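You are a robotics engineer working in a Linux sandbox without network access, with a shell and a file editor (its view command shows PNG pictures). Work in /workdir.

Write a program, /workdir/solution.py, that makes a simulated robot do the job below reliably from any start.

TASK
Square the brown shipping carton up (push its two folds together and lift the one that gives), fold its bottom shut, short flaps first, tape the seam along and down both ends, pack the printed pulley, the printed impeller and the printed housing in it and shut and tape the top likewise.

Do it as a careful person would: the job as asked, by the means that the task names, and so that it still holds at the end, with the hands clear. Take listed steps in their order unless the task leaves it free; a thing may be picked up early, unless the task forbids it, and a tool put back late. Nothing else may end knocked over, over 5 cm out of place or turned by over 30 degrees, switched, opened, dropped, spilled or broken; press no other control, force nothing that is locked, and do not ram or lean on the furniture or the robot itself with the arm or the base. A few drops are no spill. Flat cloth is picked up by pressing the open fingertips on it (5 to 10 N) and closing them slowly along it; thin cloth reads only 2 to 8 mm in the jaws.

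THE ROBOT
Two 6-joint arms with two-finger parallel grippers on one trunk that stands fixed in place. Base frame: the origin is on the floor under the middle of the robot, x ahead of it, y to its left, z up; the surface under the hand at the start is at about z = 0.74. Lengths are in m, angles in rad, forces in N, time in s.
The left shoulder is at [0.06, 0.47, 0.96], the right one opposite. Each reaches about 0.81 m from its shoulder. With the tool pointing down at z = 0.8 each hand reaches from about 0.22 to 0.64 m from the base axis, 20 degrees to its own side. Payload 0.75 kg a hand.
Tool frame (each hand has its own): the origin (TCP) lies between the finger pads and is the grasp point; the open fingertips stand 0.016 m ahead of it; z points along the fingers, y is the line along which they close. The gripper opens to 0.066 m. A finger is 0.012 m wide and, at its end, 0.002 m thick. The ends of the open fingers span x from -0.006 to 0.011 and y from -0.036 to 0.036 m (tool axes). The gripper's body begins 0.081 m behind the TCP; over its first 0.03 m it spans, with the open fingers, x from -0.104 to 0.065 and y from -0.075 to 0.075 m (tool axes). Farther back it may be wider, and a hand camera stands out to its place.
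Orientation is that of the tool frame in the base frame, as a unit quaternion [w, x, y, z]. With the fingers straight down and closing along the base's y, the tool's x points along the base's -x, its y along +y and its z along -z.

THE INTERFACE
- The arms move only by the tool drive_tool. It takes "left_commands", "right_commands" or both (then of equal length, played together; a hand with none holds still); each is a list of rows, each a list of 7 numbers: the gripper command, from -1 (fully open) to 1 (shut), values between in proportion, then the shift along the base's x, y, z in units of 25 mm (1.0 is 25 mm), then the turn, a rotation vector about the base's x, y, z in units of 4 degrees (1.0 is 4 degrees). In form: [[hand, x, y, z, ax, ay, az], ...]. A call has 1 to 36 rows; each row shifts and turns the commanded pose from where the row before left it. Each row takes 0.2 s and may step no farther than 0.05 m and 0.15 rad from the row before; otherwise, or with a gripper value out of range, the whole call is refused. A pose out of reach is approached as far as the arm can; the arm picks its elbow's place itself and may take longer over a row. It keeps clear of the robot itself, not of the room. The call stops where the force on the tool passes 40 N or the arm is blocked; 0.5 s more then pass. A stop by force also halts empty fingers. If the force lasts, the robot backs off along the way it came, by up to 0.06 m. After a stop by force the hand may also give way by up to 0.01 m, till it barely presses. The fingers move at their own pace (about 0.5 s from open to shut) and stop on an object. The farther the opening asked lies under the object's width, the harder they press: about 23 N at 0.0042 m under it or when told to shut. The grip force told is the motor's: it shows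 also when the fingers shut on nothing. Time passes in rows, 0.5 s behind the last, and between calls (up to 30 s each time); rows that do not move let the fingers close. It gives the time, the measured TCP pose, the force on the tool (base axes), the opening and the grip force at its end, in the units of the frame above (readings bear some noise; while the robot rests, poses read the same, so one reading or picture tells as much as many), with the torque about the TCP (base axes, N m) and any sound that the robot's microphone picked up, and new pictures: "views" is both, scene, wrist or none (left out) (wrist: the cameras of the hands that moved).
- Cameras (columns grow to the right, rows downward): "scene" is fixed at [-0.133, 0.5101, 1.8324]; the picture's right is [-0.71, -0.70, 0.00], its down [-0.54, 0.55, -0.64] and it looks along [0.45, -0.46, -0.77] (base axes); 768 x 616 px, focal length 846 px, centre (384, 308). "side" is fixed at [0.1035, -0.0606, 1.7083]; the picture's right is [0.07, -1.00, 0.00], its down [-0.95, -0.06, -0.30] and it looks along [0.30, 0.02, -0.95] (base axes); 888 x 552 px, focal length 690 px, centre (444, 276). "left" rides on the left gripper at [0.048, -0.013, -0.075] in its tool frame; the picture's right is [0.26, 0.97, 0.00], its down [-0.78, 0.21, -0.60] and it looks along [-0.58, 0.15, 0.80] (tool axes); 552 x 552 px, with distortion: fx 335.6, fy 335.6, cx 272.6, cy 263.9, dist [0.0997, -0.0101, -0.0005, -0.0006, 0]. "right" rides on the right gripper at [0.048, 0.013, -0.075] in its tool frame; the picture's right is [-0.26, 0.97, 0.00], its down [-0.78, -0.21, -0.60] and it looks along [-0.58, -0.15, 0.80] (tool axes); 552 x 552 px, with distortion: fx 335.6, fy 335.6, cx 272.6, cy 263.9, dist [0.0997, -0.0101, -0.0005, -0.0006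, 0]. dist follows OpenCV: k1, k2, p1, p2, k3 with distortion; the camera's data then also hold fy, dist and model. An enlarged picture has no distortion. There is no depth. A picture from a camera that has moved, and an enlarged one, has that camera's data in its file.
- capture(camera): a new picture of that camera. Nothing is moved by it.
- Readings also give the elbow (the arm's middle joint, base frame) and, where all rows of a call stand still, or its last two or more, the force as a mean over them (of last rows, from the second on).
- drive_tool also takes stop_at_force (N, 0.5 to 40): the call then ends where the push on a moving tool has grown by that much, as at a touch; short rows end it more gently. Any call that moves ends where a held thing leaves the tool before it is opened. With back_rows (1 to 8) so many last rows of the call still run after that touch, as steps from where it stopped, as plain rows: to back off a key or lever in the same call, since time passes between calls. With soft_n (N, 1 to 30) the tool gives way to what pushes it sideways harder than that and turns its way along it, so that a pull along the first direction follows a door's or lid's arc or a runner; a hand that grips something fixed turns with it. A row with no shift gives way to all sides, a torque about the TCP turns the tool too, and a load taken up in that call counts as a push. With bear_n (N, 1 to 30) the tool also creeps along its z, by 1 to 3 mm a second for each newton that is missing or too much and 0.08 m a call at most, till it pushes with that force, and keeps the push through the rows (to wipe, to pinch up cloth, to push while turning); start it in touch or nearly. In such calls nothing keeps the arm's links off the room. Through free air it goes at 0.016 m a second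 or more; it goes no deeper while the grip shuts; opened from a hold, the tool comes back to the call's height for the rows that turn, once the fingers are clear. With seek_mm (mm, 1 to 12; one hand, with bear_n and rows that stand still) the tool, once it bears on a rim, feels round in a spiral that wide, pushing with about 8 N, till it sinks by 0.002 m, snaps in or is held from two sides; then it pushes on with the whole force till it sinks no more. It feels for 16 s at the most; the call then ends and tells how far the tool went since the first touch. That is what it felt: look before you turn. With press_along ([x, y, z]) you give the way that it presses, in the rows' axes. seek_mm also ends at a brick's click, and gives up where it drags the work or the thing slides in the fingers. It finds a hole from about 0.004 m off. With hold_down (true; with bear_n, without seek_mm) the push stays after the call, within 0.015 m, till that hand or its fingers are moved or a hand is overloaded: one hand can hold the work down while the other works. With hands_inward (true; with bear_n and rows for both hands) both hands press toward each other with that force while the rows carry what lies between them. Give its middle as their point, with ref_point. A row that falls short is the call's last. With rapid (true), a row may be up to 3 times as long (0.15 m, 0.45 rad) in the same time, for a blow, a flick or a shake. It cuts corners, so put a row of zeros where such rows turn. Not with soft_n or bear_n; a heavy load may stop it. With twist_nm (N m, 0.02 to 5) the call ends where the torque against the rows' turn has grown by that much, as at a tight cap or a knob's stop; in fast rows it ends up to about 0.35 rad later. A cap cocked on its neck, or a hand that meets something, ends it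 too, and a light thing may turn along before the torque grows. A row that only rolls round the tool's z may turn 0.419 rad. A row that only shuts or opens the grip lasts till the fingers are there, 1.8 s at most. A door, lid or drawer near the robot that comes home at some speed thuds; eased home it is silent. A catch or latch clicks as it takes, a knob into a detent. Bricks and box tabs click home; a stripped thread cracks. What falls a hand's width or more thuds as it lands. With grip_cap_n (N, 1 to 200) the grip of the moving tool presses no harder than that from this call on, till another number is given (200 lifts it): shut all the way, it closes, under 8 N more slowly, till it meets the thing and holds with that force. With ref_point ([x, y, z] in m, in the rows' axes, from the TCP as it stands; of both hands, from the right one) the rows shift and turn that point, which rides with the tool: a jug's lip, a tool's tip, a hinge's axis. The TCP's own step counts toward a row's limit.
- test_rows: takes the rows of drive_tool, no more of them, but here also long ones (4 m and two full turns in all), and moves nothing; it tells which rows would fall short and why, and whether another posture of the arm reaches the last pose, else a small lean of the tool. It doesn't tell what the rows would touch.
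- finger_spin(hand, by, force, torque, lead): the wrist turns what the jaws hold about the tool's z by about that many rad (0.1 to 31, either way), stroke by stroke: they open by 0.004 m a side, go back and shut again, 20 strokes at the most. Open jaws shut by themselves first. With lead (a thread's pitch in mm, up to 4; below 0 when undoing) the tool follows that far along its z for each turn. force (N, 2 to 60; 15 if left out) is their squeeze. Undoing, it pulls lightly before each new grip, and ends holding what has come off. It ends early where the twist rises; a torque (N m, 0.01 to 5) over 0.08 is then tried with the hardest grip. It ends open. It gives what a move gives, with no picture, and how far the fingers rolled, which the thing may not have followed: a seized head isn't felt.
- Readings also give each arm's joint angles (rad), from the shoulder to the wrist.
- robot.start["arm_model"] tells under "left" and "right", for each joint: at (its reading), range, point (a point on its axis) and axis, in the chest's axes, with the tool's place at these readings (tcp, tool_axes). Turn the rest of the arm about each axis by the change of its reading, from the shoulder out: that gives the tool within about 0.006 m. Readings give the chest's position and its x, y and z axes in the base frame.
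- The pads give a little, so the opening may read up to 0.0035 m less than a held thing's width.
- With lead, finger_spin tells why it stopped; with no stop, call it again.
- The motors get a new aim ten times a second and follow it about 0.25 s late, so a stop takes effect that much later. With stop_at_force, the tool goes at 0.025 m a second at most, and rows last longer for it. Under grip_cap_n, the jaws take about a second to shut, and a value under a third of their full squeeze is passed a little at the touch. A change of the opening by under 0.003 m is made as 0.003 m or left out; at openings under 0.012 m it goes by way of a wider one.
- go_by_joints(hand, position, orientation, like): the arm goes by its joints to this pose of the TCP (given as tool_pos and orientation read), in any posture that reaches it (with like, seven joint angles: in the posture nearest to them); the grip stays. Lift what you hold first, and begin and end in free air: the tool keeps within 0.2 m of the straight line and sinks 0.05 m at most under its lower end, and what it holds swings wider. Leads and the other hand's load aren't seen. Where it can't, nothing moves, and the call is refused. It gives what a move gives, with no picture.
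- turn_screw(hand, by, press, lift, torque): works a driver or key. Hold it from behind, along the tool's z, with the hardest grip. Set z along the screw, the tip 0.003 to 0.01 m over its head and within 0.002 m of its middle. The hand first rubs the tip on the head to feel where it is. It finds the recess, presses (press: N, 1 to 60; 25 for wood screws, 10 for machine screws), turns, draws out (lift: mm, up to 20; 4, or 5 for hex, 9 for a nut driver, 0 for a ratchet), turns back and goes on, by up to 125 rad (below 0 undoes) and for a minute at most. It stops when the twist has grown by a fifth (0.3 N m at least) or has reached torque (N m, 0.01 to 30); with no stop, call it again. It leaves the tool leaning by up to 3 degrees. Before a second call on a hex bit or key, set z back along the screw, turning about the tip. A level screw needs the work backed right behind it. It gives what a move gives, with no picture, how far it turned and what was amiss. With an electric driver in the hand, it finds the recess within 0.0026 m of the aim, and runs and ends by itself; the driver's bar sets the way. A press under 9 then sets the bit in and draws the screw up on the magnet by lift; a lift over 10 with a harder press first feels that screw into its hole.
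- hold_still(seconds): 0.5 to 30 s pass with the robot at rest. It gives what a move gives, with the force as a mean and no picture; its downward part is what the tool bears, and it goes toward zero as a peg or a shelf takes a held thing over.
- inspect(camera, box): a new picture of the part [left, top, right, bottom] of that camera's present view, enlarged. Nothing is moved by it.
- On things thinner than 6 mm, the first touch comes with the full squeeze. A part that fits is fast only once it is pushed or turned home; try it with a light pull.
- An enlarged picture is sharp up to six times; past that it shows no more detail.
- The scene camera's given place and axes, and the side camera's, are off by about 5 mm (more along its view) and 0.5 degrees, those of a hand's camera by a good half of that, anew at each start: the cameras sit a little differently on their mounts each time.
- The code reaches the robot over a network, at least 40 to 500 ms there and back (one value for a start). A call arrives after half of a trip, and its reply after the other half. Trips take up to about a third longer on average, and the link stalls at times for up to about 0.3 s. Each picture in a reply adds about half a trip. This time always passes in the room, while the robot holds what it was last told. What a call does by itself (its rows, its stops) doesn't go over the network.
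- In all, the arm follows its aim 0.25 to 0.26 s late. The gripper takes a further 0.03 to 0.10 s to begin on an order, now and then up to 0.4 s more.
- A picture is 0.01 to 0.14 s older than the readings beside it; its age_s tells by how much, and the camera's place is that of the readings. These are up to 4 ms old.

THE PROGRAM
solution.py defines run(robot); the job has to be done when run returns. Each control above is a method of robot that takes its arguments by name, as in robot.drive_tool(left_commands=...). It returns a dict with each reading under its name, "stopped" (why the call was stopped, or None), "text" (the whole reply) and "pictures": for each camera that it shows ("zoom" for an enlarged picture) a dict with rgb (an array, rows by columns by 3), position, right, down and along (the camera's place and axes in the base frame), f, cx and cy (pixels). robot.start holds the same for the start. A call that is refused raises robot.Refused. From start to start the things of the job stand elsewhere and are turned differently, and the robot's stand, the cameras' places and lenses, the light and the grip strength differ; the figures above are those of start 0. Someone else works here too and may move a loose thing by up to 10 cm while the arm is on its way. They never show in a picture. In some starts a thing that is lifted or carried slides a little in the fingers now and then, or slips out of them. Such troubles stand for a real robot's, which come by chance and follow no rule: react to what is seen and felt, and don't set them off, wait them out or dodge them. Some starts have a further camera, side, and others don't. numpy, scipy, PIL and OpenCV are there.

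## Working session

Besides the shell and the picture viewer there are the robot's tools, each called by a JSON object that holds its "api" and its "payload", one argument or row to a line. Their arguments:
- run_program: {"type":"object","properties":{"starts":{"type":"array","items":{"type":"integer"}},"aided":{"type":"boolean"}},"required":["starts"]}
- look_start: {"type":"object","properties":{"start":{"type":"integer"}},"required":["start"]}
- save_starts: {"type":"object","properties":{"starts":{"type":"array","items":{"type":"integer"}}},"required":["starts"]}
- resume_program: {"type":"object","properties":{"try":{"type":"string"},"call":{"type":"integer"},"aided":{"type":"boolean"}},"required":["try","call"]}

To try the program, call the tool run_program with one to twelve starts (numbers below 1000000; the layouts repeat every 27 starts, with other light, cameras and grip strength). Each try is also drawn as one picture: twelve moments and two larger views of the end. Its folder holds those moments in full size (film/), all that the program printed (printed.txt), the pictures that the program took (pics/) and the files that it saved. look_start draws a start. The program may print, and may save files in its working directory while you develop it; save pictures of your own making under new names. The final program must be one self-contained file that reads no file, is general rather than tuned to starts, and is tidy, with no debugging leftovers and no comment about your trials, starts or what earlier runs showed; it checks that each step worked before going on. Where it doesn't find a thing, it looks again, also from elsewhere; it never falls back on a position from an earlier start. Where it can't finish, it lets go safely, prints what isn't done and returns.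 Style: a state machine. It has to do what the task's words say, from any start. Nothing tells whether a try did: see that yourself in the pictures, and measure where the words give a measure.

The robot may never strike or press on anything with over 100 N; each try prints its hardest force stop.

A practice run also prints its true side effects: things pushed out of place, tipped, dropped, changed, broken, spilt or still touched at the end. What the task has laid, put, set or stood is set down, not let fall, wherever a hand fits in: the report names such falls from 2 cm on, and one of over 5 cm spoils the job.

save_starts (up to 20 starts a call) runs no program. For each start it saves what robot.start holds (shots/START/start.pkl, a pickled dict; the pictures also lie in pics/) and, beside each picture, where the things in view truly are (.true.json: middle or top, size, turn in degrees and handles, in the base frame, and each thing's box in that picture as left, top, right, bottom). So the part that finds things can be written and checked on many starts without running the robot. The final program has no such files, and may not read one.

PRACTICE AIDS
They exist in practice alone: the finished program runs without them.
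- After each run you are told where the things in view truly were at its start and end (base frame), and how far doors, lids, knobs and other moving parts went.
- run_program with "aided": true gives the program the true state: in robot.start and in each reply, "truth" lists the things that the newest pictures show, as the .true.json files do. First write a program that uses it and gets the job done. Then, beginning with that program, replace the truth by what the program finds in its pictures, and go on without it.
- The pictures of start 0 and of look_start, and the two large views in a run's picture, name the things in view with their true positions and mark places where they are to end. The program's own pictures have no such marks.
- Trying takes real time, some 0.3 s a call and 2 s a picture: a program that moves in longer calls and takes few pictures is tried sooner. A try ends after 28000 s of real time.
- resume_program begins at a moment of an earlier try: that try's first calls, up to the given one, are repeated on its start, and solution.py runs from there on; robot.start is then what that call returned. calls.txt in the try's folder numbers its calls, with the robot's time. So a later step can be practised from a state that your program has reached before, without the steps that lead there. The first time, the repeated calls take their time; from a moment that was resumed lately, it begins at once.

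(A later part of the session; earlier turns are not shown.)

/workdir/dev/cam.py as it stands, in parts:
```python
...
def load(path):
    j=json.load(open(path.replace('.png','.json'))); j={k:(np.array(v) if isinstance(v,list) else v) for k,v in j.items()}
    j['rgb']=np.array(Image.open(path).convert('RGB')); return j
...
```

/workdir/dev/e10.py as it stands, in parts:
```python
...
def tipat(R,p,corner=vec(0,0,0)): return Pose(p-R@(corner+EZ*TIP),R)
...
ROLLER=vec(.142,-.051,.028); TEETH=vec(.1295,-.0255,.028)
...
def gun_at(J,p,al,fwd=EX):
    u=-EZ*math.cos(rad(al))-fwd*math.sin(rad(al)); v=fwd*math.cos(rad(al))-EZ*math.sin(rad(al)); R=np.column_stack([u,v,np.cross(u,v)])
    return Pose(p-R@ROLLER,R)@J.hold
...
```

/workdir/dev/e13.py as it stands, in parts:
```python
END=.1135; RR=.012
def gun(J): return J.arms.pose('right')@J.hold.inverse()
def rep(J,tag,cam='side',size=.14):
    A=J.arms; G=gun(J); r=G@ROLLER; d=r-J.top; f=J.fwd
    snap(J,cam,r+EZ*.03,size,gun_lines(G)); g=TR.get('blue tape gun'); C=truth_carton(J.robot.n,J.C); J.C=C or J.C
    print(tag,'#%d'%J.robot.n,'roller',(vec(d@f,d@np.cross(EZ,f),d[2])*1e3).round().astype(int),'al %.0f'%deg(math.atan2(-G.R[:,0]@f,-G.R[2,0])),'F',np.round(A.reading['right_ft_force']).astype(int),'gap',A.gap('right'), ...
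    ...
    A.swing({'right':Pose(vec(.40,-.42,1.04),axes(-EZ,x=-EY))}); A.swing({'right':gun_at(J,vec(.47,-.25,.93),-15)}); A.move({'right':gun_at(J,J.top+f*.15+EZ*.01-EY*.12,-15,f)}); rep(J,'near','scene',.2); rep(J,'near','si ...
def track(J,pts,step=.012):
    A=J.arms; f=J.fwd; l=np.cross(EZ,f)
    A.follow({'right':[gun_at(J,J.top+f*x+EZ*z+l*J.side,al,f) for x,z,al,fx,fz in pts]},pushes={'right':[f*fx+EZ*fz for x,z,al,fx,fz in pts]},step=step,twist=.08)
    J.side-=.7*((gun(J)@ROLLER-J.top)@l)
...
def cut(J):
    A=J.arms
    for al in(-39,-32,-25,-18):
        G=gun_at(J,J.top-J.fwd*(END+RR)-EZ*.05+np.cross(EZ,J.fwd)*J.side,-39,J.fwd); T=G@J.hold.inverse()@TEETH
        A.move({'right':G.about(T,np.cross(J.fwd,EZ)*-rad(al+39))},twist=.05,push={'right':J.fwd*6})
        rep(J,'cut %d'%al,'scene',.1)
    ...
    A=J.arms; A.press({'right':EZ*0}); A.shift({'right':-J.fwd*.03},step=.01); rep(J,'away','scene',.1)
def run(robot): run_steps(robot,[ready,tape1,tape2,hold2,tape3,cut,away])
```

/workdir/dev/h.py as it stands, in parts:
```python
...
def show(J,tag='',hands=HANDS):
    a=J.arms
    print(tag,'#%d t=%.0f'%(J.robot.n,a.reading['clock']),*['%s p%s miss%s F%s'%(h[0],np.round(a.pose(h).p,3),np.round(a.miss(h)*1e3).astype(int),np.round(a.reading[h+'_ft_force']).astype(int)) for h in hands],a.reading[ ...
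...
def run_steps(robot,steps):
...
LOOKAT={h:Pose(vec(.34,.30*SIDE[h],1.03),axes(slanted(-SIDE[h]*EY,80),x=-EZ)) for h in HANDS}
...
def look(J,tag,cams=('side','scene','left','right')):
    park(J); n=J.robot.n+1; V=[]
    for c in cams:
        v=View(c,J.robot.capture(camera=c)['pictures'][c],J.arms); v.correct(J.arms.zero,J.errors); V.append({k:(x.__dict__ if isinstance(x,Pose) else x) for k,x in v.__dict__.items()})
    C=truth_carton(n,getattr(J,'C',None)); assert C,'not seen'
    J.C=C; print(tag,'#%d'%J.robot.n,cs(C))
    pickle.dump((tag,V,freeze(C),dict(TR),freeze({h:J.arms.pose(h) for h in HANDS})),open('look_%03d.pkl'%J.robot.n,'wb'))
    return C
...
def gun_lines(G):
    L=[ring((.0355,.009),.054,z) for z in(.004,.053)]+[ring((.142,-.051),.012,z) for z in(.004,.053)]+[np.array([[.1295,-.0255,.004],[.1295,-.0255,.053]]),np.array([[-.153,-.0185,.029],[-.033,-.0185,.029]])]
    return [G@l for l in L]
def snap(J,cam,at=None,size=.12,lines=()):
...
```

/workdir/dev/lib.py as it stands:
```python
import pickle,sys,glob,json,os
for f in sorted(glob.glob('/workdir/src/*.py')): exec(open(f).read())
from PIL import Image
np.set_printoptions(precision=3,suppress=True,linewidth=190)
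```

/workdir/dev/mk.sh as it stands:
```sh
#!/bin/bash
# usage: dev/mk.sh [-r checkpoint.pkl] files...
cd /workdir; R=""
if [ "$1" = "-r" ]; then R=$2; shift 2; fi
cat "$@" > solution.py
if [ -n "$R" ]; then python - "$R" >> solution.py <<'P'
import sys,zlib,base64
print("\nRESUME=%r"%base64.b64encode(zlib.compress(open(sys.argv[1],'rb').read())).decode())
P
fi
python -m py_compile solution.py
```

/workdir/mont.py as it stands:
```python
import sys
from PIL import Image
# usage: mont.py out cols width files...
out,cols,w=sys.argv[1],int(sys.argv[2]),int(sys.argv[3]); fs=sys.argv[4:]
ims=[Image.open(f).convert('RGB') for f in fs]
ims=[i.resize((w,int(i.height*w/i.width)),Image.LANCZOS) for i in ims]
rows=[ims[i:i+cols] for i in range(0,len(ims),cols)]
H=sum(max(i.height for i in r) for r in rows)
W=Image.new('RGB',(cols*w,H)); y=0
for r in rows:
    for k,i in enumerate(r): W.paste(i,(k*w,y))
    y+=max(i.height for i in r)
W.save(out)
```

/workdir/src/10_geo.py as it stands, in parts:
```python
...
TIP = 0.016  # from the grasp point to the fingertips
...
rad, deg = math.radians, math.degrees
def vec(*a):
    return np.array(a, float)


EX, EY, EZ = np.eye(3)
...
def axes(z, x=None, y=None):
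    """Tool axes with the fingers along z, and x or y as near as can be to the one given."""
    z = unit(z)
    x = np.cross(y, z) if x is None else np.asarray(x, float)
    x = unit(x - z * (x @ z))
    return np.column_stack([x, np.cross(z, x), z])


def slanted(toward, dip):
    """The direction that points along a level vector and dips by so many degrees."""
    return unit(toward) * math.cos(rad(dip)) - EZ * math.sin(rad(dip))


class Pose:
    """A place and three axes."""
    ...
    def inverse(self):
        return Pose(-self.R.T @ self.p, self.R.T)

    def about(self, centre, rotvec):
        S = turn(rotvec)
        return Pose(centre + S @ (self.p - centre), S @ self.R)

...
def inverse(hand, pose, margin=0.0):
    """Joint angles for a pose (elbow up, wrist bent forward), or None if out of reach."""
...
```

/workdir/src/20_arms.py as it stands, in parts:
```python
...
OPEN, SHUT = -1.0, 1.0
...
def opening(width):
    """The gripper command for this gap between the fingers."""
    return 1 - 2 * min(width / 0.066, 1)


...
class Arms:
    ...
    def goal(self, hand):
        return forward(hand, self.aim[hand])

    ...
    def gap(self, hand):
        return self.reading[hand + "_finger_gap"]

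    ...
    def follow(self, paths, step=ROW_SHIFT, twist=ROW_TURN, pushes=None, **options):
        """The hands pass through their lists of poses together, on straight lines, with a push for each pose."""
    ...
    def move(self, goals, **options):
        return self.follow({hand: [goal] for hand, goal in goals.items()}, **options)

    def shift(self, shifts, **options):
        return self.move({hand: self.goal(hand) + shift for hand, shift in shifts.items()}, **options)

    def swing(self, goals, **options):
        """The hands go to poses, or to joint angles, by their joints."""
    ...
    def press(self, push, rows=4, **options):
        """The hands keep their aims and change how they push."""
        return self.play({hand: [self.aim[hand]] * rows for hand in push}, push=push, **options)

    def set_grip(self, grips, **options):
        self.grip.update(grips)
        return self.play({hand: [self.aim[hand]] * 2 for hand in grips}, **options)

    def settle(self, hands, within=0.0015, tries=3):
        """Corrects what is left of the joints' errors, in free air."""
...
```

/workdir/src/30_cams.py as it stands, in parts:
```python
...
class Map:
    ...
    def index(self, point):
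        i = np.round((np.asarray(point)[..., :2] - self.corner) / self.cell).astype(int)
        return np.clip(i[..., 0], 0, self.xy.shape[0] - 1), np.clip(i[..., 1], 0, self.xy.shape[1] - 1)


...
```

View /tmp/m.png

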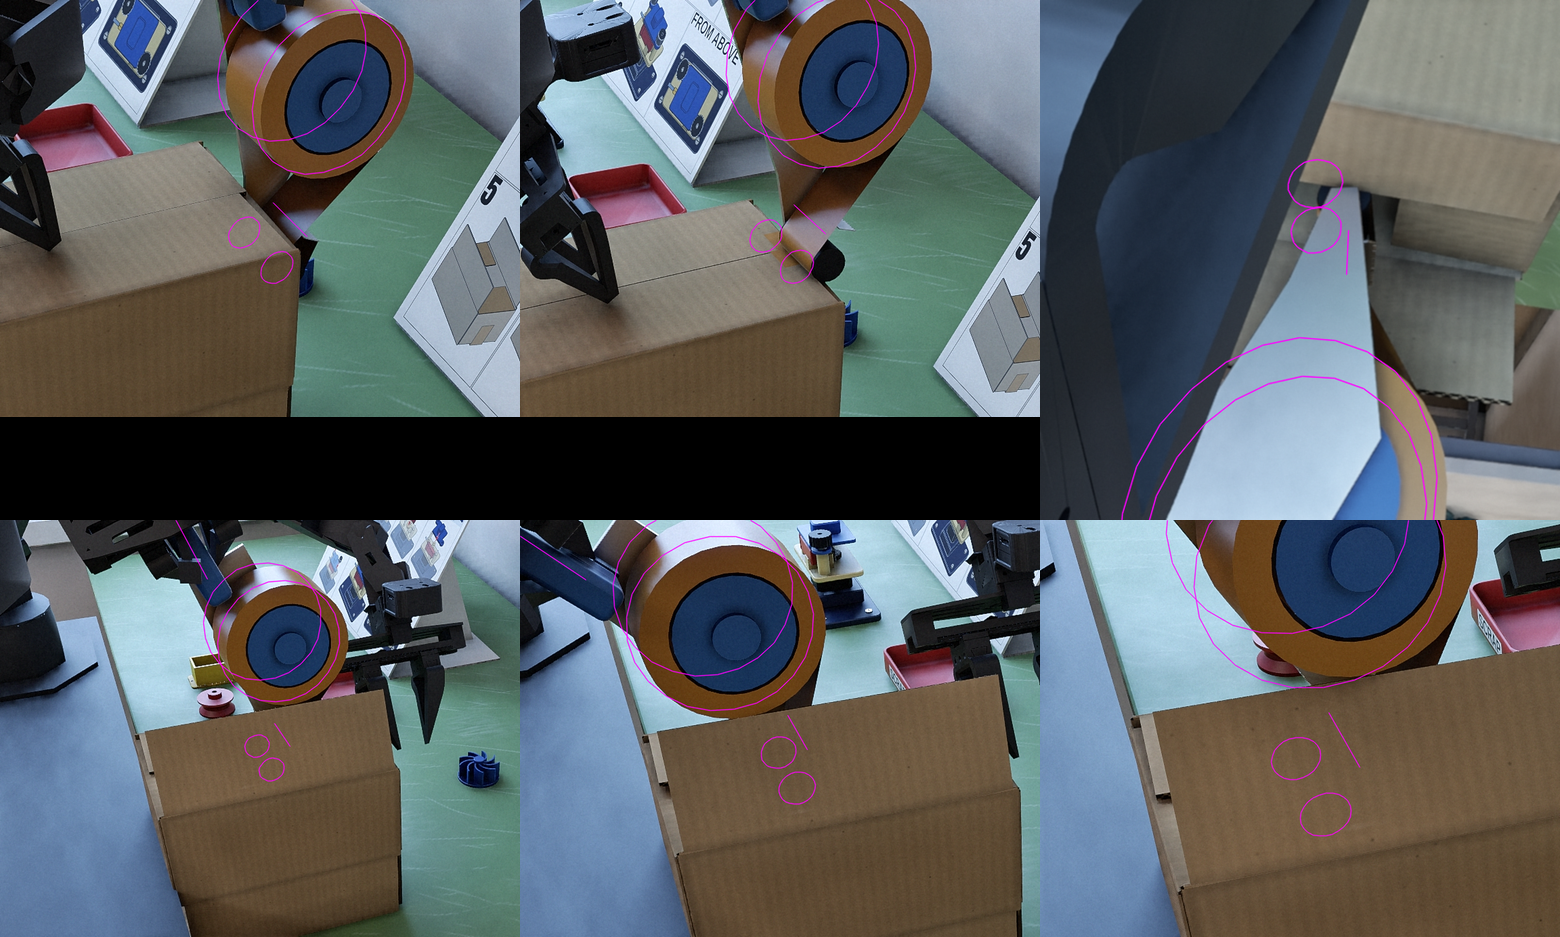

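```bash
cd /workdir; cat runs/035_start15/printed.txt | cut -c1-200; cat > /tmp/t.py <<'E'
exec(open('/workdir/dev/lib.py').read())
for run in sys.argv[1:]:
  print(run)
  for l in pickle.load(open(glob.glob('/workdir/runs/%s*/log.pkl'%run)[0],'rb')):
    r=l['r']; q=np.delete(np.array(r['right_joint angles']),2); qs=inverse('right',Pose(*l['sent']['right']))
    print(l['n'],'gap',r['right_finger_gap'],r['right_finger_force'],'F',r['right_ft_force'],'M',r['right_moment'],'cmd-q',np.degrees(qs-q).round(1),'aim-q',np.degrees(l['aim']['right']-l['zero']['right']-q).round(1))
E
python /tmp/t.py 035 037 | cut -c1-200 | head -32
```

```text
ready #161 roller [145   1 -47] al -15 F [-6 -5 -6] [-0.08, 0.22, -0.03] gap 0.0216 (4.0, 90) (array([ 0.378, -0.029,  0.866]), [90, 90])  
ready #163 roller [145   1 -47] al -15 F [-6 -5 -6] [-0.08, 0.22, -0.03] gap 0.0216 (4.0, 90) (array([ 0.378, -0.029,  0.866]), [90, 90])  
on wall #165 roller [127   2 -50] al -15 F [20 10 -2] [-0.42, -0.73, 0.03] gap 0.0219 (4.0, 90) (array([ 0.378, -0.029,  0.866]), [90, 90])  
on top #167 roller [ 87 -11   9] al -11 F [9 5 6] [0.05, -0.32, 0.0] gap 0.0219 (-1.0, 89) (array([ 0.378, -0.029,  0.866]), [90, 90])  
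on top #168 roller [ 87 -11   9] al -11 F [9 5 6] [0.05, -0.32, 0.0] gap 0.0219 (-1.0, 89) (array([ 0.378, -0.029,  0.866]), [90, 90])  
left off #173 roller [ 84 -10   9] al -11 F [5 3 4] [0.14, -0.19, 0.0] gap 0.0219 (-2.0, 89) (array([ 0.378, -0.029,  0.866]), [90, 90])  
middle #176 roller [ 12 -10  10] al -7 F [10  6  8] [0.07, -0.04, 0.12] gap 0.0216 (-4.0, 89) (array([ 0.378, -0.029,  0.866]), [90, 90])  
end #179 roller [-79 -10  10] al -7 F [6 5 7] [-0.1, 0.01, -0.01] gap 0.0216 (-3.0, 89) (array([ 0.378, -0.029,  0.866]), [90, 90])  
035
154 gap 0.0216 31.2 F [-2.7, -1.3, -6.6] M [-0.06, 0.12, 0.09] cmd-q [-0.2 -2.1 -1.   0.8 -0.1  0.2] aim-q [-0.1 -0.3  0.5 -0.4 -0.   0.2]
155 gap 0.0216 31.5 F [-16.0, -12.6, -12.5] M [0.1, 0.09, 0.09] cmd-q [ 0.4 -0.9 -2.1 -0.5  0.1  0.5] aim-q [ 0.2  0.  -0.5 -1.3  0.3  0.6]
156 gap 0.0216 31.0 F [18.1, 11.9, -1.0] M [-0.17, 0.28, 0.01] cmd-q [ 0.4 -3.1 -0.4  0.8 -0.8 -0.4] aim-q [ 0.2 -0.9  0.1 -0.6 -0.2  0.3]
157 gap 0.0216 31.4 F [17.8, 11.8, -2.3] M [-0.02, 0.22, 0.09] cmd-q [ 0.6 -3.2 -0.8  0.4 -0.6  0.2] aim-q [ 0.1 -0.1 -0.3 -0.1  0.2  0.2]
158 gap 0.0216 31.4 F [1.2, 0.2, -10.6] M [-0.05, 0.07, -0.07] cmd-q [ 0.6 -3.  -1.6  0.5 -0.2  0.2] aim-q [ 0.   0.2  0.1  0.   0.  -0. ]
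159 gap 0.0216 31.5 F [-5.6, -5.0, -6.5] M [-0.08, 0.22, -0.03] cmd-q [ 0.6 -1.8 -1.5  0.4 -0.5  0.2] aim-q [ 0.   0.2  0.2 -0.1 -0.2 -0. ]
164 gap 0.0219 31.3 F [20.0, 10.0, -2.1] M [-0.42, -0.73, 0.03] cmd-q [ 1.8 -2.9 -0.5  1.5  0.5  1.6] aim-q [ 0.3 -0.2  0.1 -0.7  0.3 -0.1]
166 gap 0.0219 31.4 F [9.2, 4.6, 6.2] M [0.05, -0.32, 0.0] cmd-q [ 0.8 -1.  -0.  -0.5  0.4  0.9] aim-q [ 0.4  0.2 -0.4  1.3 -0.3  0.6]
169 gap 0.0219 31.6 F [6.0, 2.1, 4.6] M [0.04, -0.24, 0.08] cmd-q [ 0.7 -0.9 -0.  -0.3  0.3  0.7] aim-q [ 0.3  0.3 -0.4  1.4 -0.3  0.4]
170 gap 0.0219 32.3 F [4.7, 1.7, 4.6] M [0.11, -0.15, 0.01] cmd-q [ 0.7 -0.9 -0.  -0.5  0.2  0.6] aim-q [ 0.3  0.3 -0.4  1.3 -0.4  0.4]
171 gap 0.0219 31.5 F [5.4, 2.8, 4.5] M [0.14, -0.19, 0.0] cmd-q [ 0.6 -0.9 -0.1 -0.3  0.2  0.6] aim-q [ 0.2  0.3 -0.4  1.4 -0.4  0.4]
174 gap 0.0216 31.0 F [9.5, 6.2, 8.0] M [0.07, -0.04, 0.12] cmd-q [ 0.6 -0.8  0.3 -0.1  0.2  0.5] aim-q [ 0.3  0.3 -0.1  1.8  0.1  0.8]
177 gap 0.0216 31.1 F [6.0, 5.4, 7.3] M [-0.1, 0.01, -0.01] cmd-q [ 0.7 -0.5  0.1 -0.4  0.1  0.4] aim-q [ 0.4  0.4 -0.4  1.7  0.   0.8]
037
154 gap 0.0219 31.9 F [-10.6, -8.4, -9.3] M [0.14, 0.14, 0.11] cmd-q [-0.1  1.6 -7.6  0.1  2.4  1.4] aim-q [-0.3  2.6 -6.3 -0.5  2.7  1.5]
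155 gap 0.0219 32.2 F [20.6, 14.8, 1.1] M [-0.13, 0.27, 0.0] cmd-q [ 0.2 -3.4 -0.1  0.5 -0.8 -0.4] aim-q [ 0.  -1.2  0.3 -0.5 -0.1  0.3]
156 gap 0.0219 31.7 F [16.5, 11.5, -1.1] M [0.12, 0.12, 0.06] cmd-q [ 0.2 -3.3 -0.4  0.4 -0.4  0. ] aim-q [-0.   0.1 -0.3  0.2  0.3 -0.1]
157 gap 0.0219 32.5 F [19.1, 12.4, -0.1] M [-0.24, -0.83, -0.07] cmd-q [ 1.6 -3.2  0.   1.7  0.   1.2] aim-q [ 0.3 -0.2  0.1 -0.6 -0.  -0.2]
160 gap 0.0219 31.5 F [19.2, 13.5, 5.0] M [0.13, 0.03, -0.05] cmd-q [ 0.9 -2.5 -0.8  0.4  0.2  0.3] aim-q [ 0.7 -0.4 -1.   1.   0.4 -0. ]
161 gap 0.023 32.1 F [16.8, 8.5, 4.3] M [0.19, -1.04, 0.13] cmd-q [ 2.1 -1.9  0.4  1.2  0.2  1.7] aim-q [ 1.9 -0.5  0.   2.1  0.1  1.2]
163 gap 0.023 32.0 F [14.0, 7.3, 2.8] M [0.08, -1.03, 0.08] cmd-q [ 2.  -1.9  0.4  1.3  0.2  1.5] aim-q [ 1.8 -0.5  0.   2.2  0.1  0.9]
164 gap 0.023 31.3 F [13.8, 9.8, 6.5] M [-0.24, -0.4, 0.08] cmd-q [ 0.9 -1.8  0.3  1.  -0.2  0.7] aim-q [ 0.7 -0.4 -0.1  1.9 -0.3  0.1]
165 gap 0.023 31.7 F [12.7, 8.6, 4.4] M [-0.14, -0.41, 0.04] cmd-q [ 0.9 -1.8  0.   0.9  0.   0.7] aim-q [ 0.7 -0.3 -0.4  1.8 -0.1  0.1]
166 gap 0.023 31.7 F [7.5, 5.1, 1.0] M [0.11, -0.41, 0.07] cmd-q [ 1.1 -1.8  0.2  0.1 -0.2  1. ] aim-q [ 0.9 -0.6 -0.2  0.5 -0.4  0.2]
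167 gap 0.0227 32.2 F [9.5, 8.4, 4.6] M [0.21, -0.54, 0.17] cmd-q [ 1.2 -1.7  0.2  0.6 -0.1  1.2] aim-q [ 1.  -0.6 -0.2  0.9 -0.3  0.4]
168 gap 0.0224 31.6 F [8.5, 9.1, 3.1] M [-0.05, -0.12, 0.19] cmd-q [ 0.5 -1.7 -0.1  0.5 -0.2  0.7] aim-q [ 0.3 -0.6 -0.5  0.7 -0.4 -0.1]
169 gap 0.0224 32.2 F [7.3, 9.7, 3.0] M [0.03, -0.06, 0.18] cmd-q [ 0.4 -1.8  0.1  0.3 -0.3  0.4] aim-q [ 0.2 -0.8 -0.2  0.3 -0.6 -0.4]
172 gap 0.0224 31.5 F [6.1, 9.6, 2.2] M [0.1, -0.1, 0.17] cmd-q [ 0.3 -1.6 -0.2  0.4 -0.3  0.2] aim-q [ 0.1 -0.6 -0.6  0.4 -0.6 -0.6]
173 gap 0.0224 31.8 F [6.0, 9.0, 1.2] M [0.08, -0.09, 0.14] cmd-q [ 0.3 -1.5 -0.2  0.4 -0.2  0.2] aim-q [ 0.1 -0.5 -0.6  0.4 -0.5 -0.6]
174 gap 0.0224 31.5 F [5.5, 7.8, 1.3] M [0.1, -0.09, 0.16] cmd-q [ 0.3 -1.5 -0.2  0.5 -0.2  0.2] aim-q [ 0.1 -0.5 -0.6  0.5 -0.5 -0.6]
176 gap 0.0219 32.2 F [2.6, 1.6, 3.4] M [0.0, -0.17, 0.2] cmd-q [ 0.6 -0.4  0.4 -0.7 -0.2  1.1] aim-q [ 0.4 -0.2  0.3 -1.6 -0.4 -0.3]
```

```bash
cd /workdir; python - <<'E'
s=open('dev/e13.py').read()
i=s.index('def track'); j=s.index('def cut')
s=s[:i]+'''def track(J,pts,step=.012,fix=.7):
    A=J.arms; f=J.fwd; l=np.cross(EZ,f)
    A.follow({'right':[gun_at(J,J.top+f*x+EZ*z+l*J.side,al,f) for x,z,al,fx,fz in pts]},pushes={'right':[f*fx+EZ*fz for x,z,al,fx,fz in pts]},step=step,twist=.08)
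    J.side-=fix*((gun(J)@ROLLER-J.top)@l); print('  ',pts[-1],'side %.3f'%J.side,((gun(J)@ROLLER-J.top)*1e3).round(),A.gap('right'),A.reading['right_moment'])
def tape1(J):
    A=J.arms; f=J.fwd; J.side=0
    A.move({'right':gun_at(J,J.top+f*.15+EZ*.01,-17,f)}); track(J,[(.145,-.05,-17,0,0)],fix=0); A.settle(['right'])
    track(J,[(END+RR,-.05,-17,0,0),(END+RR,-.05,-17,-2.5,0)],.006)
    track(J,[(END+RR,-.005,-17,-2.5,2),(END+RR-.002,.022,-17,0,2),(END-.012,.024,-15,-2,0),(END-.016,RR,-13,-1,0),(END-.016,RR,-13,-1,-5)]); track(J,[(.06,RR,-10,-1.5,-8)]); rep(J,'on top','scene')
def hold2(J):
    A=J.arms; f=J.fwd; l=np.cross(EZ,f); L=A.goal('left'); A.press({'left':EZ*0}); R=axes(slanted(-l,45),x=-EZ); P=tipat(R,J.top+l*.062+EZ*.001,vec(.006,0,0))
    A.move({'left':L+vec(-.01,.02,.03)}); A.grip['left']=OPEN; A.move({'left':P+EZ*.025+l*.01}); A.move({'left':P},step=.012); A.press({'left':-EZ*14}); rep(J,'held','scene',.2)
def tape2(J):
    for x in(.02,-.03,-.09): track(J,[(x,RR,-5,-1.5,-8)])
    rep(J,'end','scene',.16)
def tape3(J):
    A=J.arms
    track(J,[(-.095,RR,-10,-1,-3),(-.105,RR,-45,-1,-1)]); rep(J,'edge','scene')
    track(J,[(-END-RR-.006,RR,-48,-2,0),(-END-RR-.006,-.008,-50,0,-2),(-END-RR,-.012,-50,2.5,-2)],.008); track(J,[(-END-RR,-.05,-50,3,-2)],.008); rep(J,'down','scene')
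'''+s[j:]
s=s.replace("[ready,tape1,tape2,hold2,tape3,cut,away]","[ready,tape1,hold2,tape2,tape3,cut,away]").replace("push={'right':J.fwd*6}","push={'right':J.fwd*4-EZ*2}")
open('dev/e13.py','w').write(s)
E
dev/mk.sh -r runs/036_start15/ck_153_ready.pkl src/*.py dev/h.py dev/e10.py dev/e13.py
```

```text
(no output)
```

{"api": "resume_program", "payload": {
  "try": "036_start15",
  "call": 153,
  "aided": true
}}

```text
start 15: the program ran to its end; ended at 286 s after 36 calls; force stops 0; side effects: order carton front bottom is still touched; order gun is still touched; picture: runs/038_start15/film.png
truly, at the start (base frame, m): brown shipping carton middle [0.37, -0.095, 0.742], turned -90.0 degrees; printed pulley middle [0.282, 0.121, 0.755], turned -2.0 degrees; brown shipping carton inside top [0.325, -0.095, 0.818], turned -90.0 degrees; printed impeller middle [0.585, 0.117, 0.754], turned 124.0 degrees; printed housing middle [0.429, 0.256, 0.757], turned -140.0 degrees; brown shipping carton left wall middle [0.37, -0.06, 0.748], turned to 2.0 degrees (shut 90.0, open 0.0); brown shipping carton left bottom flap middle [0.285, -0.06, 0.748], turned to 0.0 degrees (shut 90.0, open 0.0); brown shipping carton front bottom flap middle [0.281, -0.095, 0.742], turned to 0.0 degrees (shut 90.0, open 0.0); brown shipping carton back wall middle [0.37, -0.245, 0.751], turned to 178.0 degrees (shut 90.0, open 0.0); brown shipping carton back bottom flap middle [0.281, -0.245, 0.751], turned to 0.0 degrees (shut 90.0, open 0.0); brown shipping carton left top flap middle [0.455, -0.06, 0.748], turned to 0.0 degrees (shut 90.0, open 0.0); brown shipping carton front top flap middle [0.459, -0.095, 0.742], turned to 0.0 degrees (shut 90.0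, open 0.0); brown shipping carton right wall middle [0.37, -0.28, 0.744], turned to 2.0 degrees (shut 90.0, open 0.0); brown shipping carton back top flap middle [0.459, -0.245, 0.751], turned to 0.0 degrees (shut 90.0, open 0.0); brown shipping carton right bottom flap middle [0.285, -0.28, 0.744], turned to -0.0 degrees (shut 90.0, open 0.0); brown shipping carton right top flap middle [0.455, -0.28, 0.744], turned to -0.0 degrees (shut 90.0, open 0.0)
truly, at the end (base frame, m): brown shipping carton middle [0.378, 0.048, 0.866], turned -178.0 degrees; printed pulley middle [0.308, 0.424, 0.755], turned 60.0 degrees; brown shipping carton inside top [0.381, -0.028, 0.911], turned -178.0 degrees; printed impeller middle [0.585, 0.117, 0.754], turned 124.0 degrees; printed housing middle [0.324, 0.523, 0.757], turned 180.0 degrees; brown shipping carton front bottom flap middle [0.379, 0.01, 0.917], turned to 90.4 degrees (shut 90.0, open 0.0); blue tape gun middle [0.215, -0.041, 1.02], turned 4.0 degrees; brown shipping carton left bottom flap middle [0.451, -0.024, 0.911], turned to 92.8 degrees (shut 90.0, open 0.0); brown shipping carton right bottom flap middle [0.304, -0.033, 0.912], turned to 91.5 degrees (shut 90.0, open 0.0); brown shipping carton back bottom flap middle [0.376, -0.067, 0.917], turned to 90.3 degrees (shut 90.0, open 0.0); brown shipping carton left wall middle [0.49, -0.024, 0.866], turned to 87.5 degrees (shut 90.0, open 0.0); brown shipping carton right wall middle [0.266, -0.033, 0.866], turned to 87.5 degrees (shut 90.0, open 0.0); brown shipping carton front top flap middle [0.378, 0.047, 0.778], turned to 1.5 degrees (shut 90.0, open 0.0); brown shipping carton back wall middle [0.378, -0.105, 0.866], turned to 92.5 degrees (shut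 90.0, open 0.0); brown shipping carton left top flap middle [0.49, -0.024, 0.781], turned to 0.0 degrees (shut 90.0, open 0.0); brown shipping carton right top flap middle [0.266, -0.033, 0.781], turned to 0.0 degrees (shut 90.0, open 0.0)
truly, parts that move: brown shipping carton left wall turns from 90 (shut) to 0 (open) degrees: 2 at the start, 2 to 87.5 on the way, 87.5 at the end; brown shipping carton left bottom flap turns from 90 (shut) to 0 (open) degrees: 0 at the start, 0 to 93.4 on the way, 92.8 at the end; brown shipping carton front bottom flap turns from 90 (shut) to 0 (open) degrees: 0 at the start, 0 to 90.4 on the way, 90.4 at the end; brown shipping carton back wall turns from 90 (shut) to 0 (open) degrees: 178 at the start, 92.4 to 178 on the way, 92.5 at the end; brown shipping carton back bottom flap turns from 90 (shut) to 0 (open) degrees: 0 at the start, 0 to 90.4 on the way, 90.3 at the end; brown shipping carton left top flap turns from 90 (shut) to 0 (open) degrees: 0 at the start, 0 to 0 on the way, 0 at the end; brown shipping carton front top flap turns from 90 (shut) to 0 (open) degrees: 0 at the start, 0 to 1.6 on the way, 1.5 at the end; brown shipping carton right wall turns from 90 (shut) to 0 (open) degrees: 2 at the start, 2 to 87.6 on the way, 87.5 at the end
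   (0.145, -0.05, -17, 0, 0) side 0.000 [142.   8. -60.] 0.0219 [-0.13, 0.29, 0.0]
   (0.1255, -0.05, -17, -2.5, 0) side 0.001 [129.   4. -51.] 0.0219 [-0.17, -0.59, -0.05]
   (0.0975, 0.012, -13, -1, -5) side -0.004 [89. 12. 10.] 0.0219 [0.07, -0.14, -0.13]
   (0.06, 0.012, -10, -1.5, -8) side -0.001 [56. -3. 11.] 0.0219 [-0.09, -0.12, 0.09]
on top #163 roller [56 -5 11] al -9 F [12  9  8] gap 0.0219 (1.0, 90) (array([ 0.378, -0.029,  0.866]), [90, 90])  
held #169 roller [54 -5 11] al -9 F [8 5 6] gap 0.0219 (0.0, 90) (array([ 0.378, -0.029,  0.866]), [90, 90])  
   (0.02, 0.012, -5, -1.5, -8) side 0.002 [18. -4. 11.] 0.0219 [-0.07, -0.16, 0.06]
   (-0.03, 0.012, -5, -1.5, -8) side 0.002 [-30.  -1.  11.] 0.0219 [-0.12, 0.08, 0.19]
   (-0.09, 0.012, -5, -1.5, -8) side 0.002 [-92.  -4.  12.] 0.0219 [-0.06, 0.11, 0.15]
end #173 roller [-92   0  12] al -5 F [8 7 8] gap 0.0219 (-1.0, 90) (array([ 0.378, -0.029,  0.866]), [90, 90])  
   (-0.105, 0.012, -45, -1, -1) side -0.001 [-109.   -1.   12.] 0.0219 [0.04, 0.35, 0.1]
edge #175 roller [-109    4   12] al -44 F [2 0 1] gap 0.0219 (1.0, 89) (array([ 0.378, -0.029,  0.866]), [90, 90])  
   (-0.1255, -0.012, -50, 2.5, -2) side 0.002 [-125.   -9.  -15.] 0.0219 [-0.07, 0.73, -0.17]
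   (-0.1255, -0.05, -50, 3, -2) side 0.002 [-123.   -5.  -52.] 0.0219 [-0.06, 0.7, -0.25]
down #178 roller [-123    0  -52] al -51 F [-5  0  1] gap 0.0219 (-1.0, 88) (array([ 0.378, -0.029,  0.866]), [90, 90])  
cut -39 #180 roller [-116    1  -48] al -41 F [ -6   1 -10] gap 0.0224 (-3.0, 88) (array([ 0.378, -0.029,  0.866]), [90, 90])  
cut -32 #182 roller [-117    1  -46] al -35 F [ -6   2 -10] gap 0.0227 (-4.0, 87) (array([ 0.378, -0.029,  0.866]), [90, 90])  
cut -25 #184 roller [-119    0  -43] al -28 F [-8 -9 -5] gap 0.0227 (-6.0, 87) (array([ 0.378, -0.029,  0.866]), [90, 90])  
cut -18 #186 roller [-121    2  -39] al -21 F [-10  -8  -3] gap 0.0227 (-8.0, 87) (array([ 0.378, -0.029,  0.866]), [90, 90])  
away #189 roller [-163    2  -44] al -18 F [ 2 10 -2] gap 0.0221 (5.0, 90) (array([ 0.378, -0.029,  0.866]), [90, 90])
```

```bash
cd /workdir; d=$(ls -d runs/* | tail -1); python mont.py /tmp/m.png 3 520 $(ls $d/ov_*.png | sed -n '1,6p;8p;9,10p')
```

```text
(no output)
```

View /tmp/m.png

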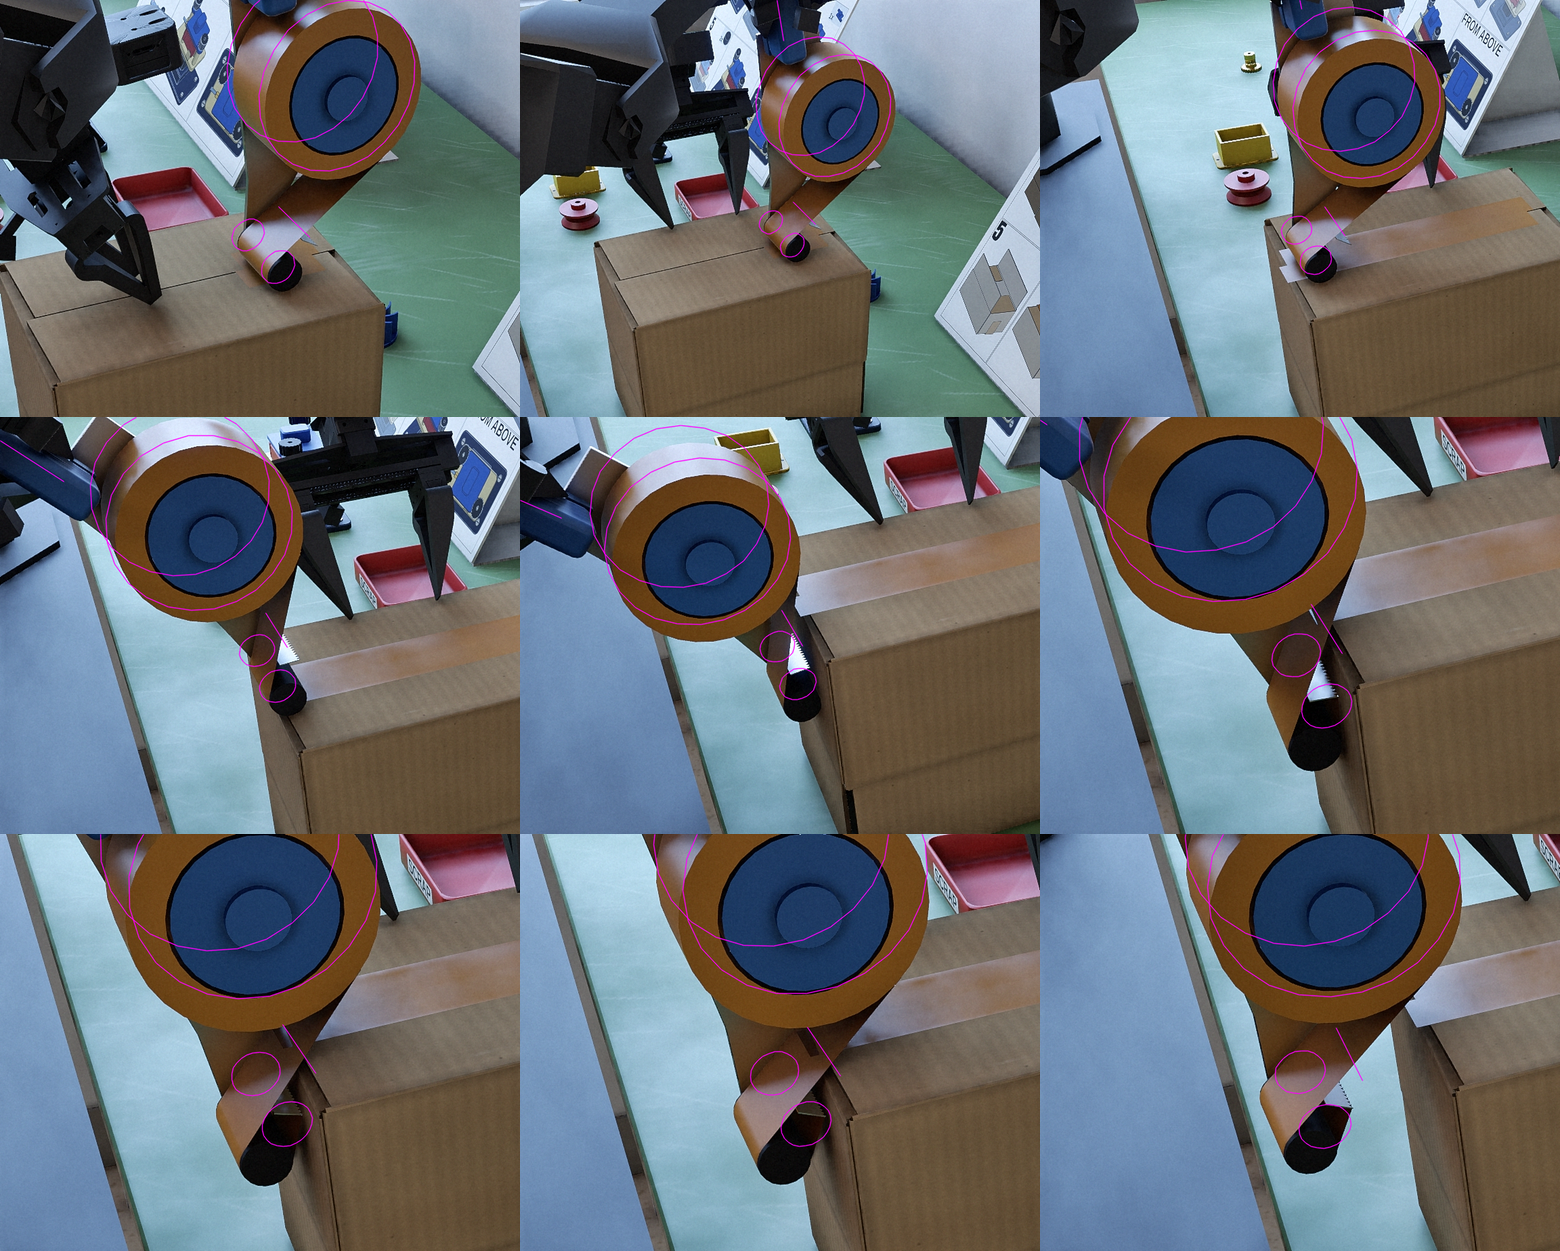

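```bash
cd /workdir
ls runs/038_start15/ck*; python - <<'E'
s=open('dev/e13.py').read()
i=s.index('def run(')
s=s[:i]+'''def back(J):
    A=J.arms; A.press({'left':EZ*0}); A.shift({'left':vec(0,.03,.06)}); A.swing({'left':LOOKAT['left']})
    A.shift({'right':EZ*.09},step=.025); A.shift({'right':vec(.08,-.15,0)}); A.swing({'right':Pose(vec(.40,-.42,1.04),axes(-EZ,x=-EY))})
    P=J.home@Pose(J.hold.p,axes(-EZ,y=-EY)); arc=lambda t:P+J.home.R@vec(.2*(1-math.cos(t)),0,.2*math.sin(t))
    A.swing({'right':arc(rad(48))+EZ*.1}); A.move({'right':arc(rad(48))+EZ*.02},step=.02); rep(J,'over','scene',.16)
    A.load['right']=(1.5,vec(0,0,0)); A.follow({'right':[arc(t) for t in np.radians([48,40,30,20,10,0])]},step=.015); show(J,'down',['right']); A.load['right']=(0,vec(0,0,0)); A.contact['right']=EZ*TIP
    A.set_grip({'right':opening(.05)}); A.shift({'right':EZ*.1}); A.swing({'right':Pose(vec(.38,-.40,.98),axes(-EZ,y=EY))}); snap(J,'side',J.home.p,.2,gun_lines(J.home)); snap(J,'right')
def peek(J):
    A=J.arms; A.grip.update(left=OPEN,right=OPEN)
    for h,p,t in(('right',vec(.20,-.14,.95),vec(.265,-.03,.88)),('left',vec(.57,.09,.96),vec(.49,-.03,.88))):
        for x in(-EZ,EZ):
            P=Pose(p,axes(t-p,x=x)); P=P.about(p,P.R[:,1]*rad(30))
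            if inverse(h,P) is not None: break
        A.swing({h:P+EZ*.08}); A.move({h:P}); snap(J,h); A.shift({h:EZ*.08})
    look(J,'taped')
def run(robot): run_steps(robot,[away,back,peek])
'''
open('dev/e13.py','w').write(s)
E
cat > /tmp/t.py <<'E'
exec(open('/workdir/dev/lib.py').read())
for h,p,t in(('right',vec(.20,-.14,.95),vec(.265,-.03,.88)),('left',vec(.57,.09,.96),vec(.49,-.03,.88))):
        for x in(-EZ,EZ):
            P=Pose(p,axes(t-p,x=x)); P=P.about(p,P.R[:,1]*rad(30)); print(P.R[:,2],inverse(h,P),inverse(h,P+EZ*.08))
E
python /tmp/t.py; dev/mk.sh -r runs/038_start15/ck_189_away.pkl src/*.py dev/h.py dev/e10.py dev/e13.py
```

```text
runs/038_start15/ck_163_tape1.pkl
runs/038_start15/ck_169_hold2.pkl
runs/038_start15/ck_173_tape2.pkl
runs/038_start15/ck_178_tape3.pkl
runs/038_start15/ck_186_cut.pkl
runs/038_start15/ck_189_away.pkl
[ 0.264  0.447 -0.855] [ 1.223 -0.22   2.295 -0.189  0.536  0.323] [ 1.223 -0.32   2.102 -0.131  0.826  0.249]
[0.509 0.861 0.022] [ 1.333  0.199  2.794 -2.844  1.451 -0.043] [ 1.333 -0.255  2.753 -2.783  0.981 -0.212]
[-0.286 -0.428 -0.857] None None
[-0.555 -0.832  0.017] None None
```

```bash
cd /workdir; sed -i "s/,('left',vec(.57,.09,.96),vec(.49,-.03,.88))):/,):/" dev/e13.py; dev/mk.sh -r runs/038_start15/ck_189_away.pkl src/*.py dev/h.py dev/e10.py dev/e13.py
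```

```text
(no output)
```

{"api": "resume_program", "payload": {
  "try": "038_start15",
  "call": 189,
  "aided": true
}}

```text
start 15: the program ran to its end; ended at 326 s after 26 calls; force stops 0; side effects: none; picture: runs/039_start15/film.png
truly, at the start (base frame, m): brown shipping carton middle [0.37, -0.095, 0.742], turned -90.0 degrees; printed pulley middle [0.282, 0.121, 0.755], turned -2.0 degrees; brown shipping carton inside top [0.325, -0.095, 0.818], turned -90.0 degrees; printed impeller middle [0.585, 0.117, 0.754], turned 124.0 degrees; printed housing middle [0.429, 0.256, 0.757], turned -140.0 degrees; brown shipping carton left wall middle [0.37, -0.06, 0.748], turned to 2.0 degrees (shut 90.0, open 0.0); brown shipping carton left bottom flap middle [0.285, -0.06, 0.748], turned to 0.0 degrees (shut 90.0, open 0.0); brown shipping carton front bottom flap middle [0.281, -0.095, 0.742], turned to 0.0 degrees (shut 90.0, open 0.0); brown shipping carton back wall middle [0.37, -0.245, 0.751], turned to 178.0 degrees (shut 90.0, open 0.0); brown shipping carton back bottom flap middle [0.281, -0.245, 0.751], turned to 0.0 degrees (shut 90.0, open 0.0); brown shipping carton left top flap middle [0.455, -0.06, 0.748], turned to 0.0 degrees (shut 90.0, open 0.0); brown shipping carton front top flap middle [0.459, -0.095, 0.742], turned to 0.0 degrees (shut 90.0, open 0.0); brown shipping carton right wall middle [0.37, -0.28, 0.744], turned to 2.0 degrees (shut 90.0, open 0.0); brown shipping carton back top flap middle [0.459, -0.245, 0.751], turned to 0.0 degrees (shut 90.0, open 0.0); brown shipping carton right bottom flap middle [0.285, -0.28, 0.744], turned to -0.0 degrees (shut 90.0, open 0.0); brown shipping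 carton right top flap middle [0.455, -0.28, 0.744], turned to -0.0 degrees (shut 90.0, open 0.0)
truly, at the end (base frame, m): brown shipping carton middle [0.377, 0.047, 0.866], turned -177.0 degrees; printed pulley middle [0.308, 0.424, 0.755], turned 60.0 degrees; brown shipping carton inside top [0.381, -0.029, 0.911], turned -177.0 degrees; printed impeller middle [0.585, 0.117, 0.754], turned 124.0 degrees; printed housing middle [0.324, 0.523, 0.757], turned 180.0 degrees; brown shipping carton back wall middle [0.378, -0.106, 0.866], turned to 92.5 degrees (shut 90.0, open 0.0); brown shipping carton back bottom flap middle [0.376, -0.068, 0.917], turned to 90.2 degrees (shut 90.0, open 0.0); brown shipping carton right bottom flap middle [0.304, -0.034, 0.912], turned to 91.5 degrees (shut 90.0, open 0.0); brown shipping carton left bottom flap middle [0.451, -0.025, 0.911], turned to 92.8 degrees (shut 90.0, open 0.0); brown shipping carton right wall middle [0.266, -0.034, 0.866], turned to 87.5 degrees (shut 90.0, open 0.0); brown shipping carton back top flap middle [0.378, -0.106, 0.778], turned to 0.6 degrees (shut 90.0, open 0.0); brown shipping carton front bottom flap middle [0.379, 0.009, 0.917], turned to 90.3 degrees (shut 90.0, open 0.0); red scrap tray middle [0.49, 0.38, 0.754], turned -90.0 degrees; blue tape gun middle [0.425, -0.483, 0.769], turned 9.0 degrees; brown shipping carton left wall middle [0.489, -0.025, 0.866], turned to 87.5 degrees (shut 90.0, open 0.0); thumb nut middle [0.424, 0.587, 0.834], turned -90.0 degrees
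truly, parts that move: brown shipping carton left wall turns from 90 (shut) to 0 (open) degrees: 2 at the start, 2 to 87.5 on the way, 87.5 at the end; brown shipping carton left bottom flap turns from 90 (shut) to 0 (open) degrees: 0 at the start, 0 to 93.4 on the way, 92.8 at the end; brown shipping carton front bottom flap turns from 90 (shut) to 0 (open) degrees: 0 at the start, 0 to 90.4 on the way, 90.3 at the end; brown shipping carton back wall turns from 90 (shut) to 0 (open) degrees: 178 at the start, 92.4 to 178 on the way, 92.5 at the end; brown shipping carton back bottom flap turns from 90 (shut) to 0 (open) degrees: 0 at the start, 0 to 90.4 on the way, 90.2 at the end; brown shipping carton left top flap turns from 90 (shut) to 0 (open) degrees: 0 at the start, 0 to 0 on the way, 0 at the end; brown shipping carton front top flap turns from 90 (shut) to 0 (open) degrees: 0 at the start, 0 to 1.6 on the way, 0.7 at the end; brown shipping carton right wall turns from 90 (shut) to 0 (open) degrees: 2 at the start, 2 to 87.6 on the way, 87.5 at the end
over #199 roller [ 179 -494 -130] al -42 F [0 0 0] gap 0.0216 (6.0, 48) (array([ 0.377, -0.029,  0.866]), [90, 90])  
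down #200 t=310 r p[ 0.375 -0.511  0.763] miss[ 0 -1 -1] F[0 1 3] 
taped #215 C[ 0.378 -0.03   0.866] x[1.   0.04 0.  ] z[ 0. -0. -1.] sq=88 bot(f,l,b,r)=[90, 93, 90, 92] top=[1, 0, 1, 0]
```

```bash
cd /workdir; d=$(ls -d runs/* | tail -1); python mont.py /tmp/m.png 3 520 $d/ov_*.png $(ls $d/pics/*_side.png | tail -1) $(ls $d/pics/*_left.png | tail -1); ls $d
```

```text
calls.txt
ck_206_back.pkl
ck_215_peek.pkl
film
film.png
log.pkl
look_215.pkl
ov_199.png
ov_205.png
ov_206.png
ov_209.png
pics
printed.txt
solution.py
```

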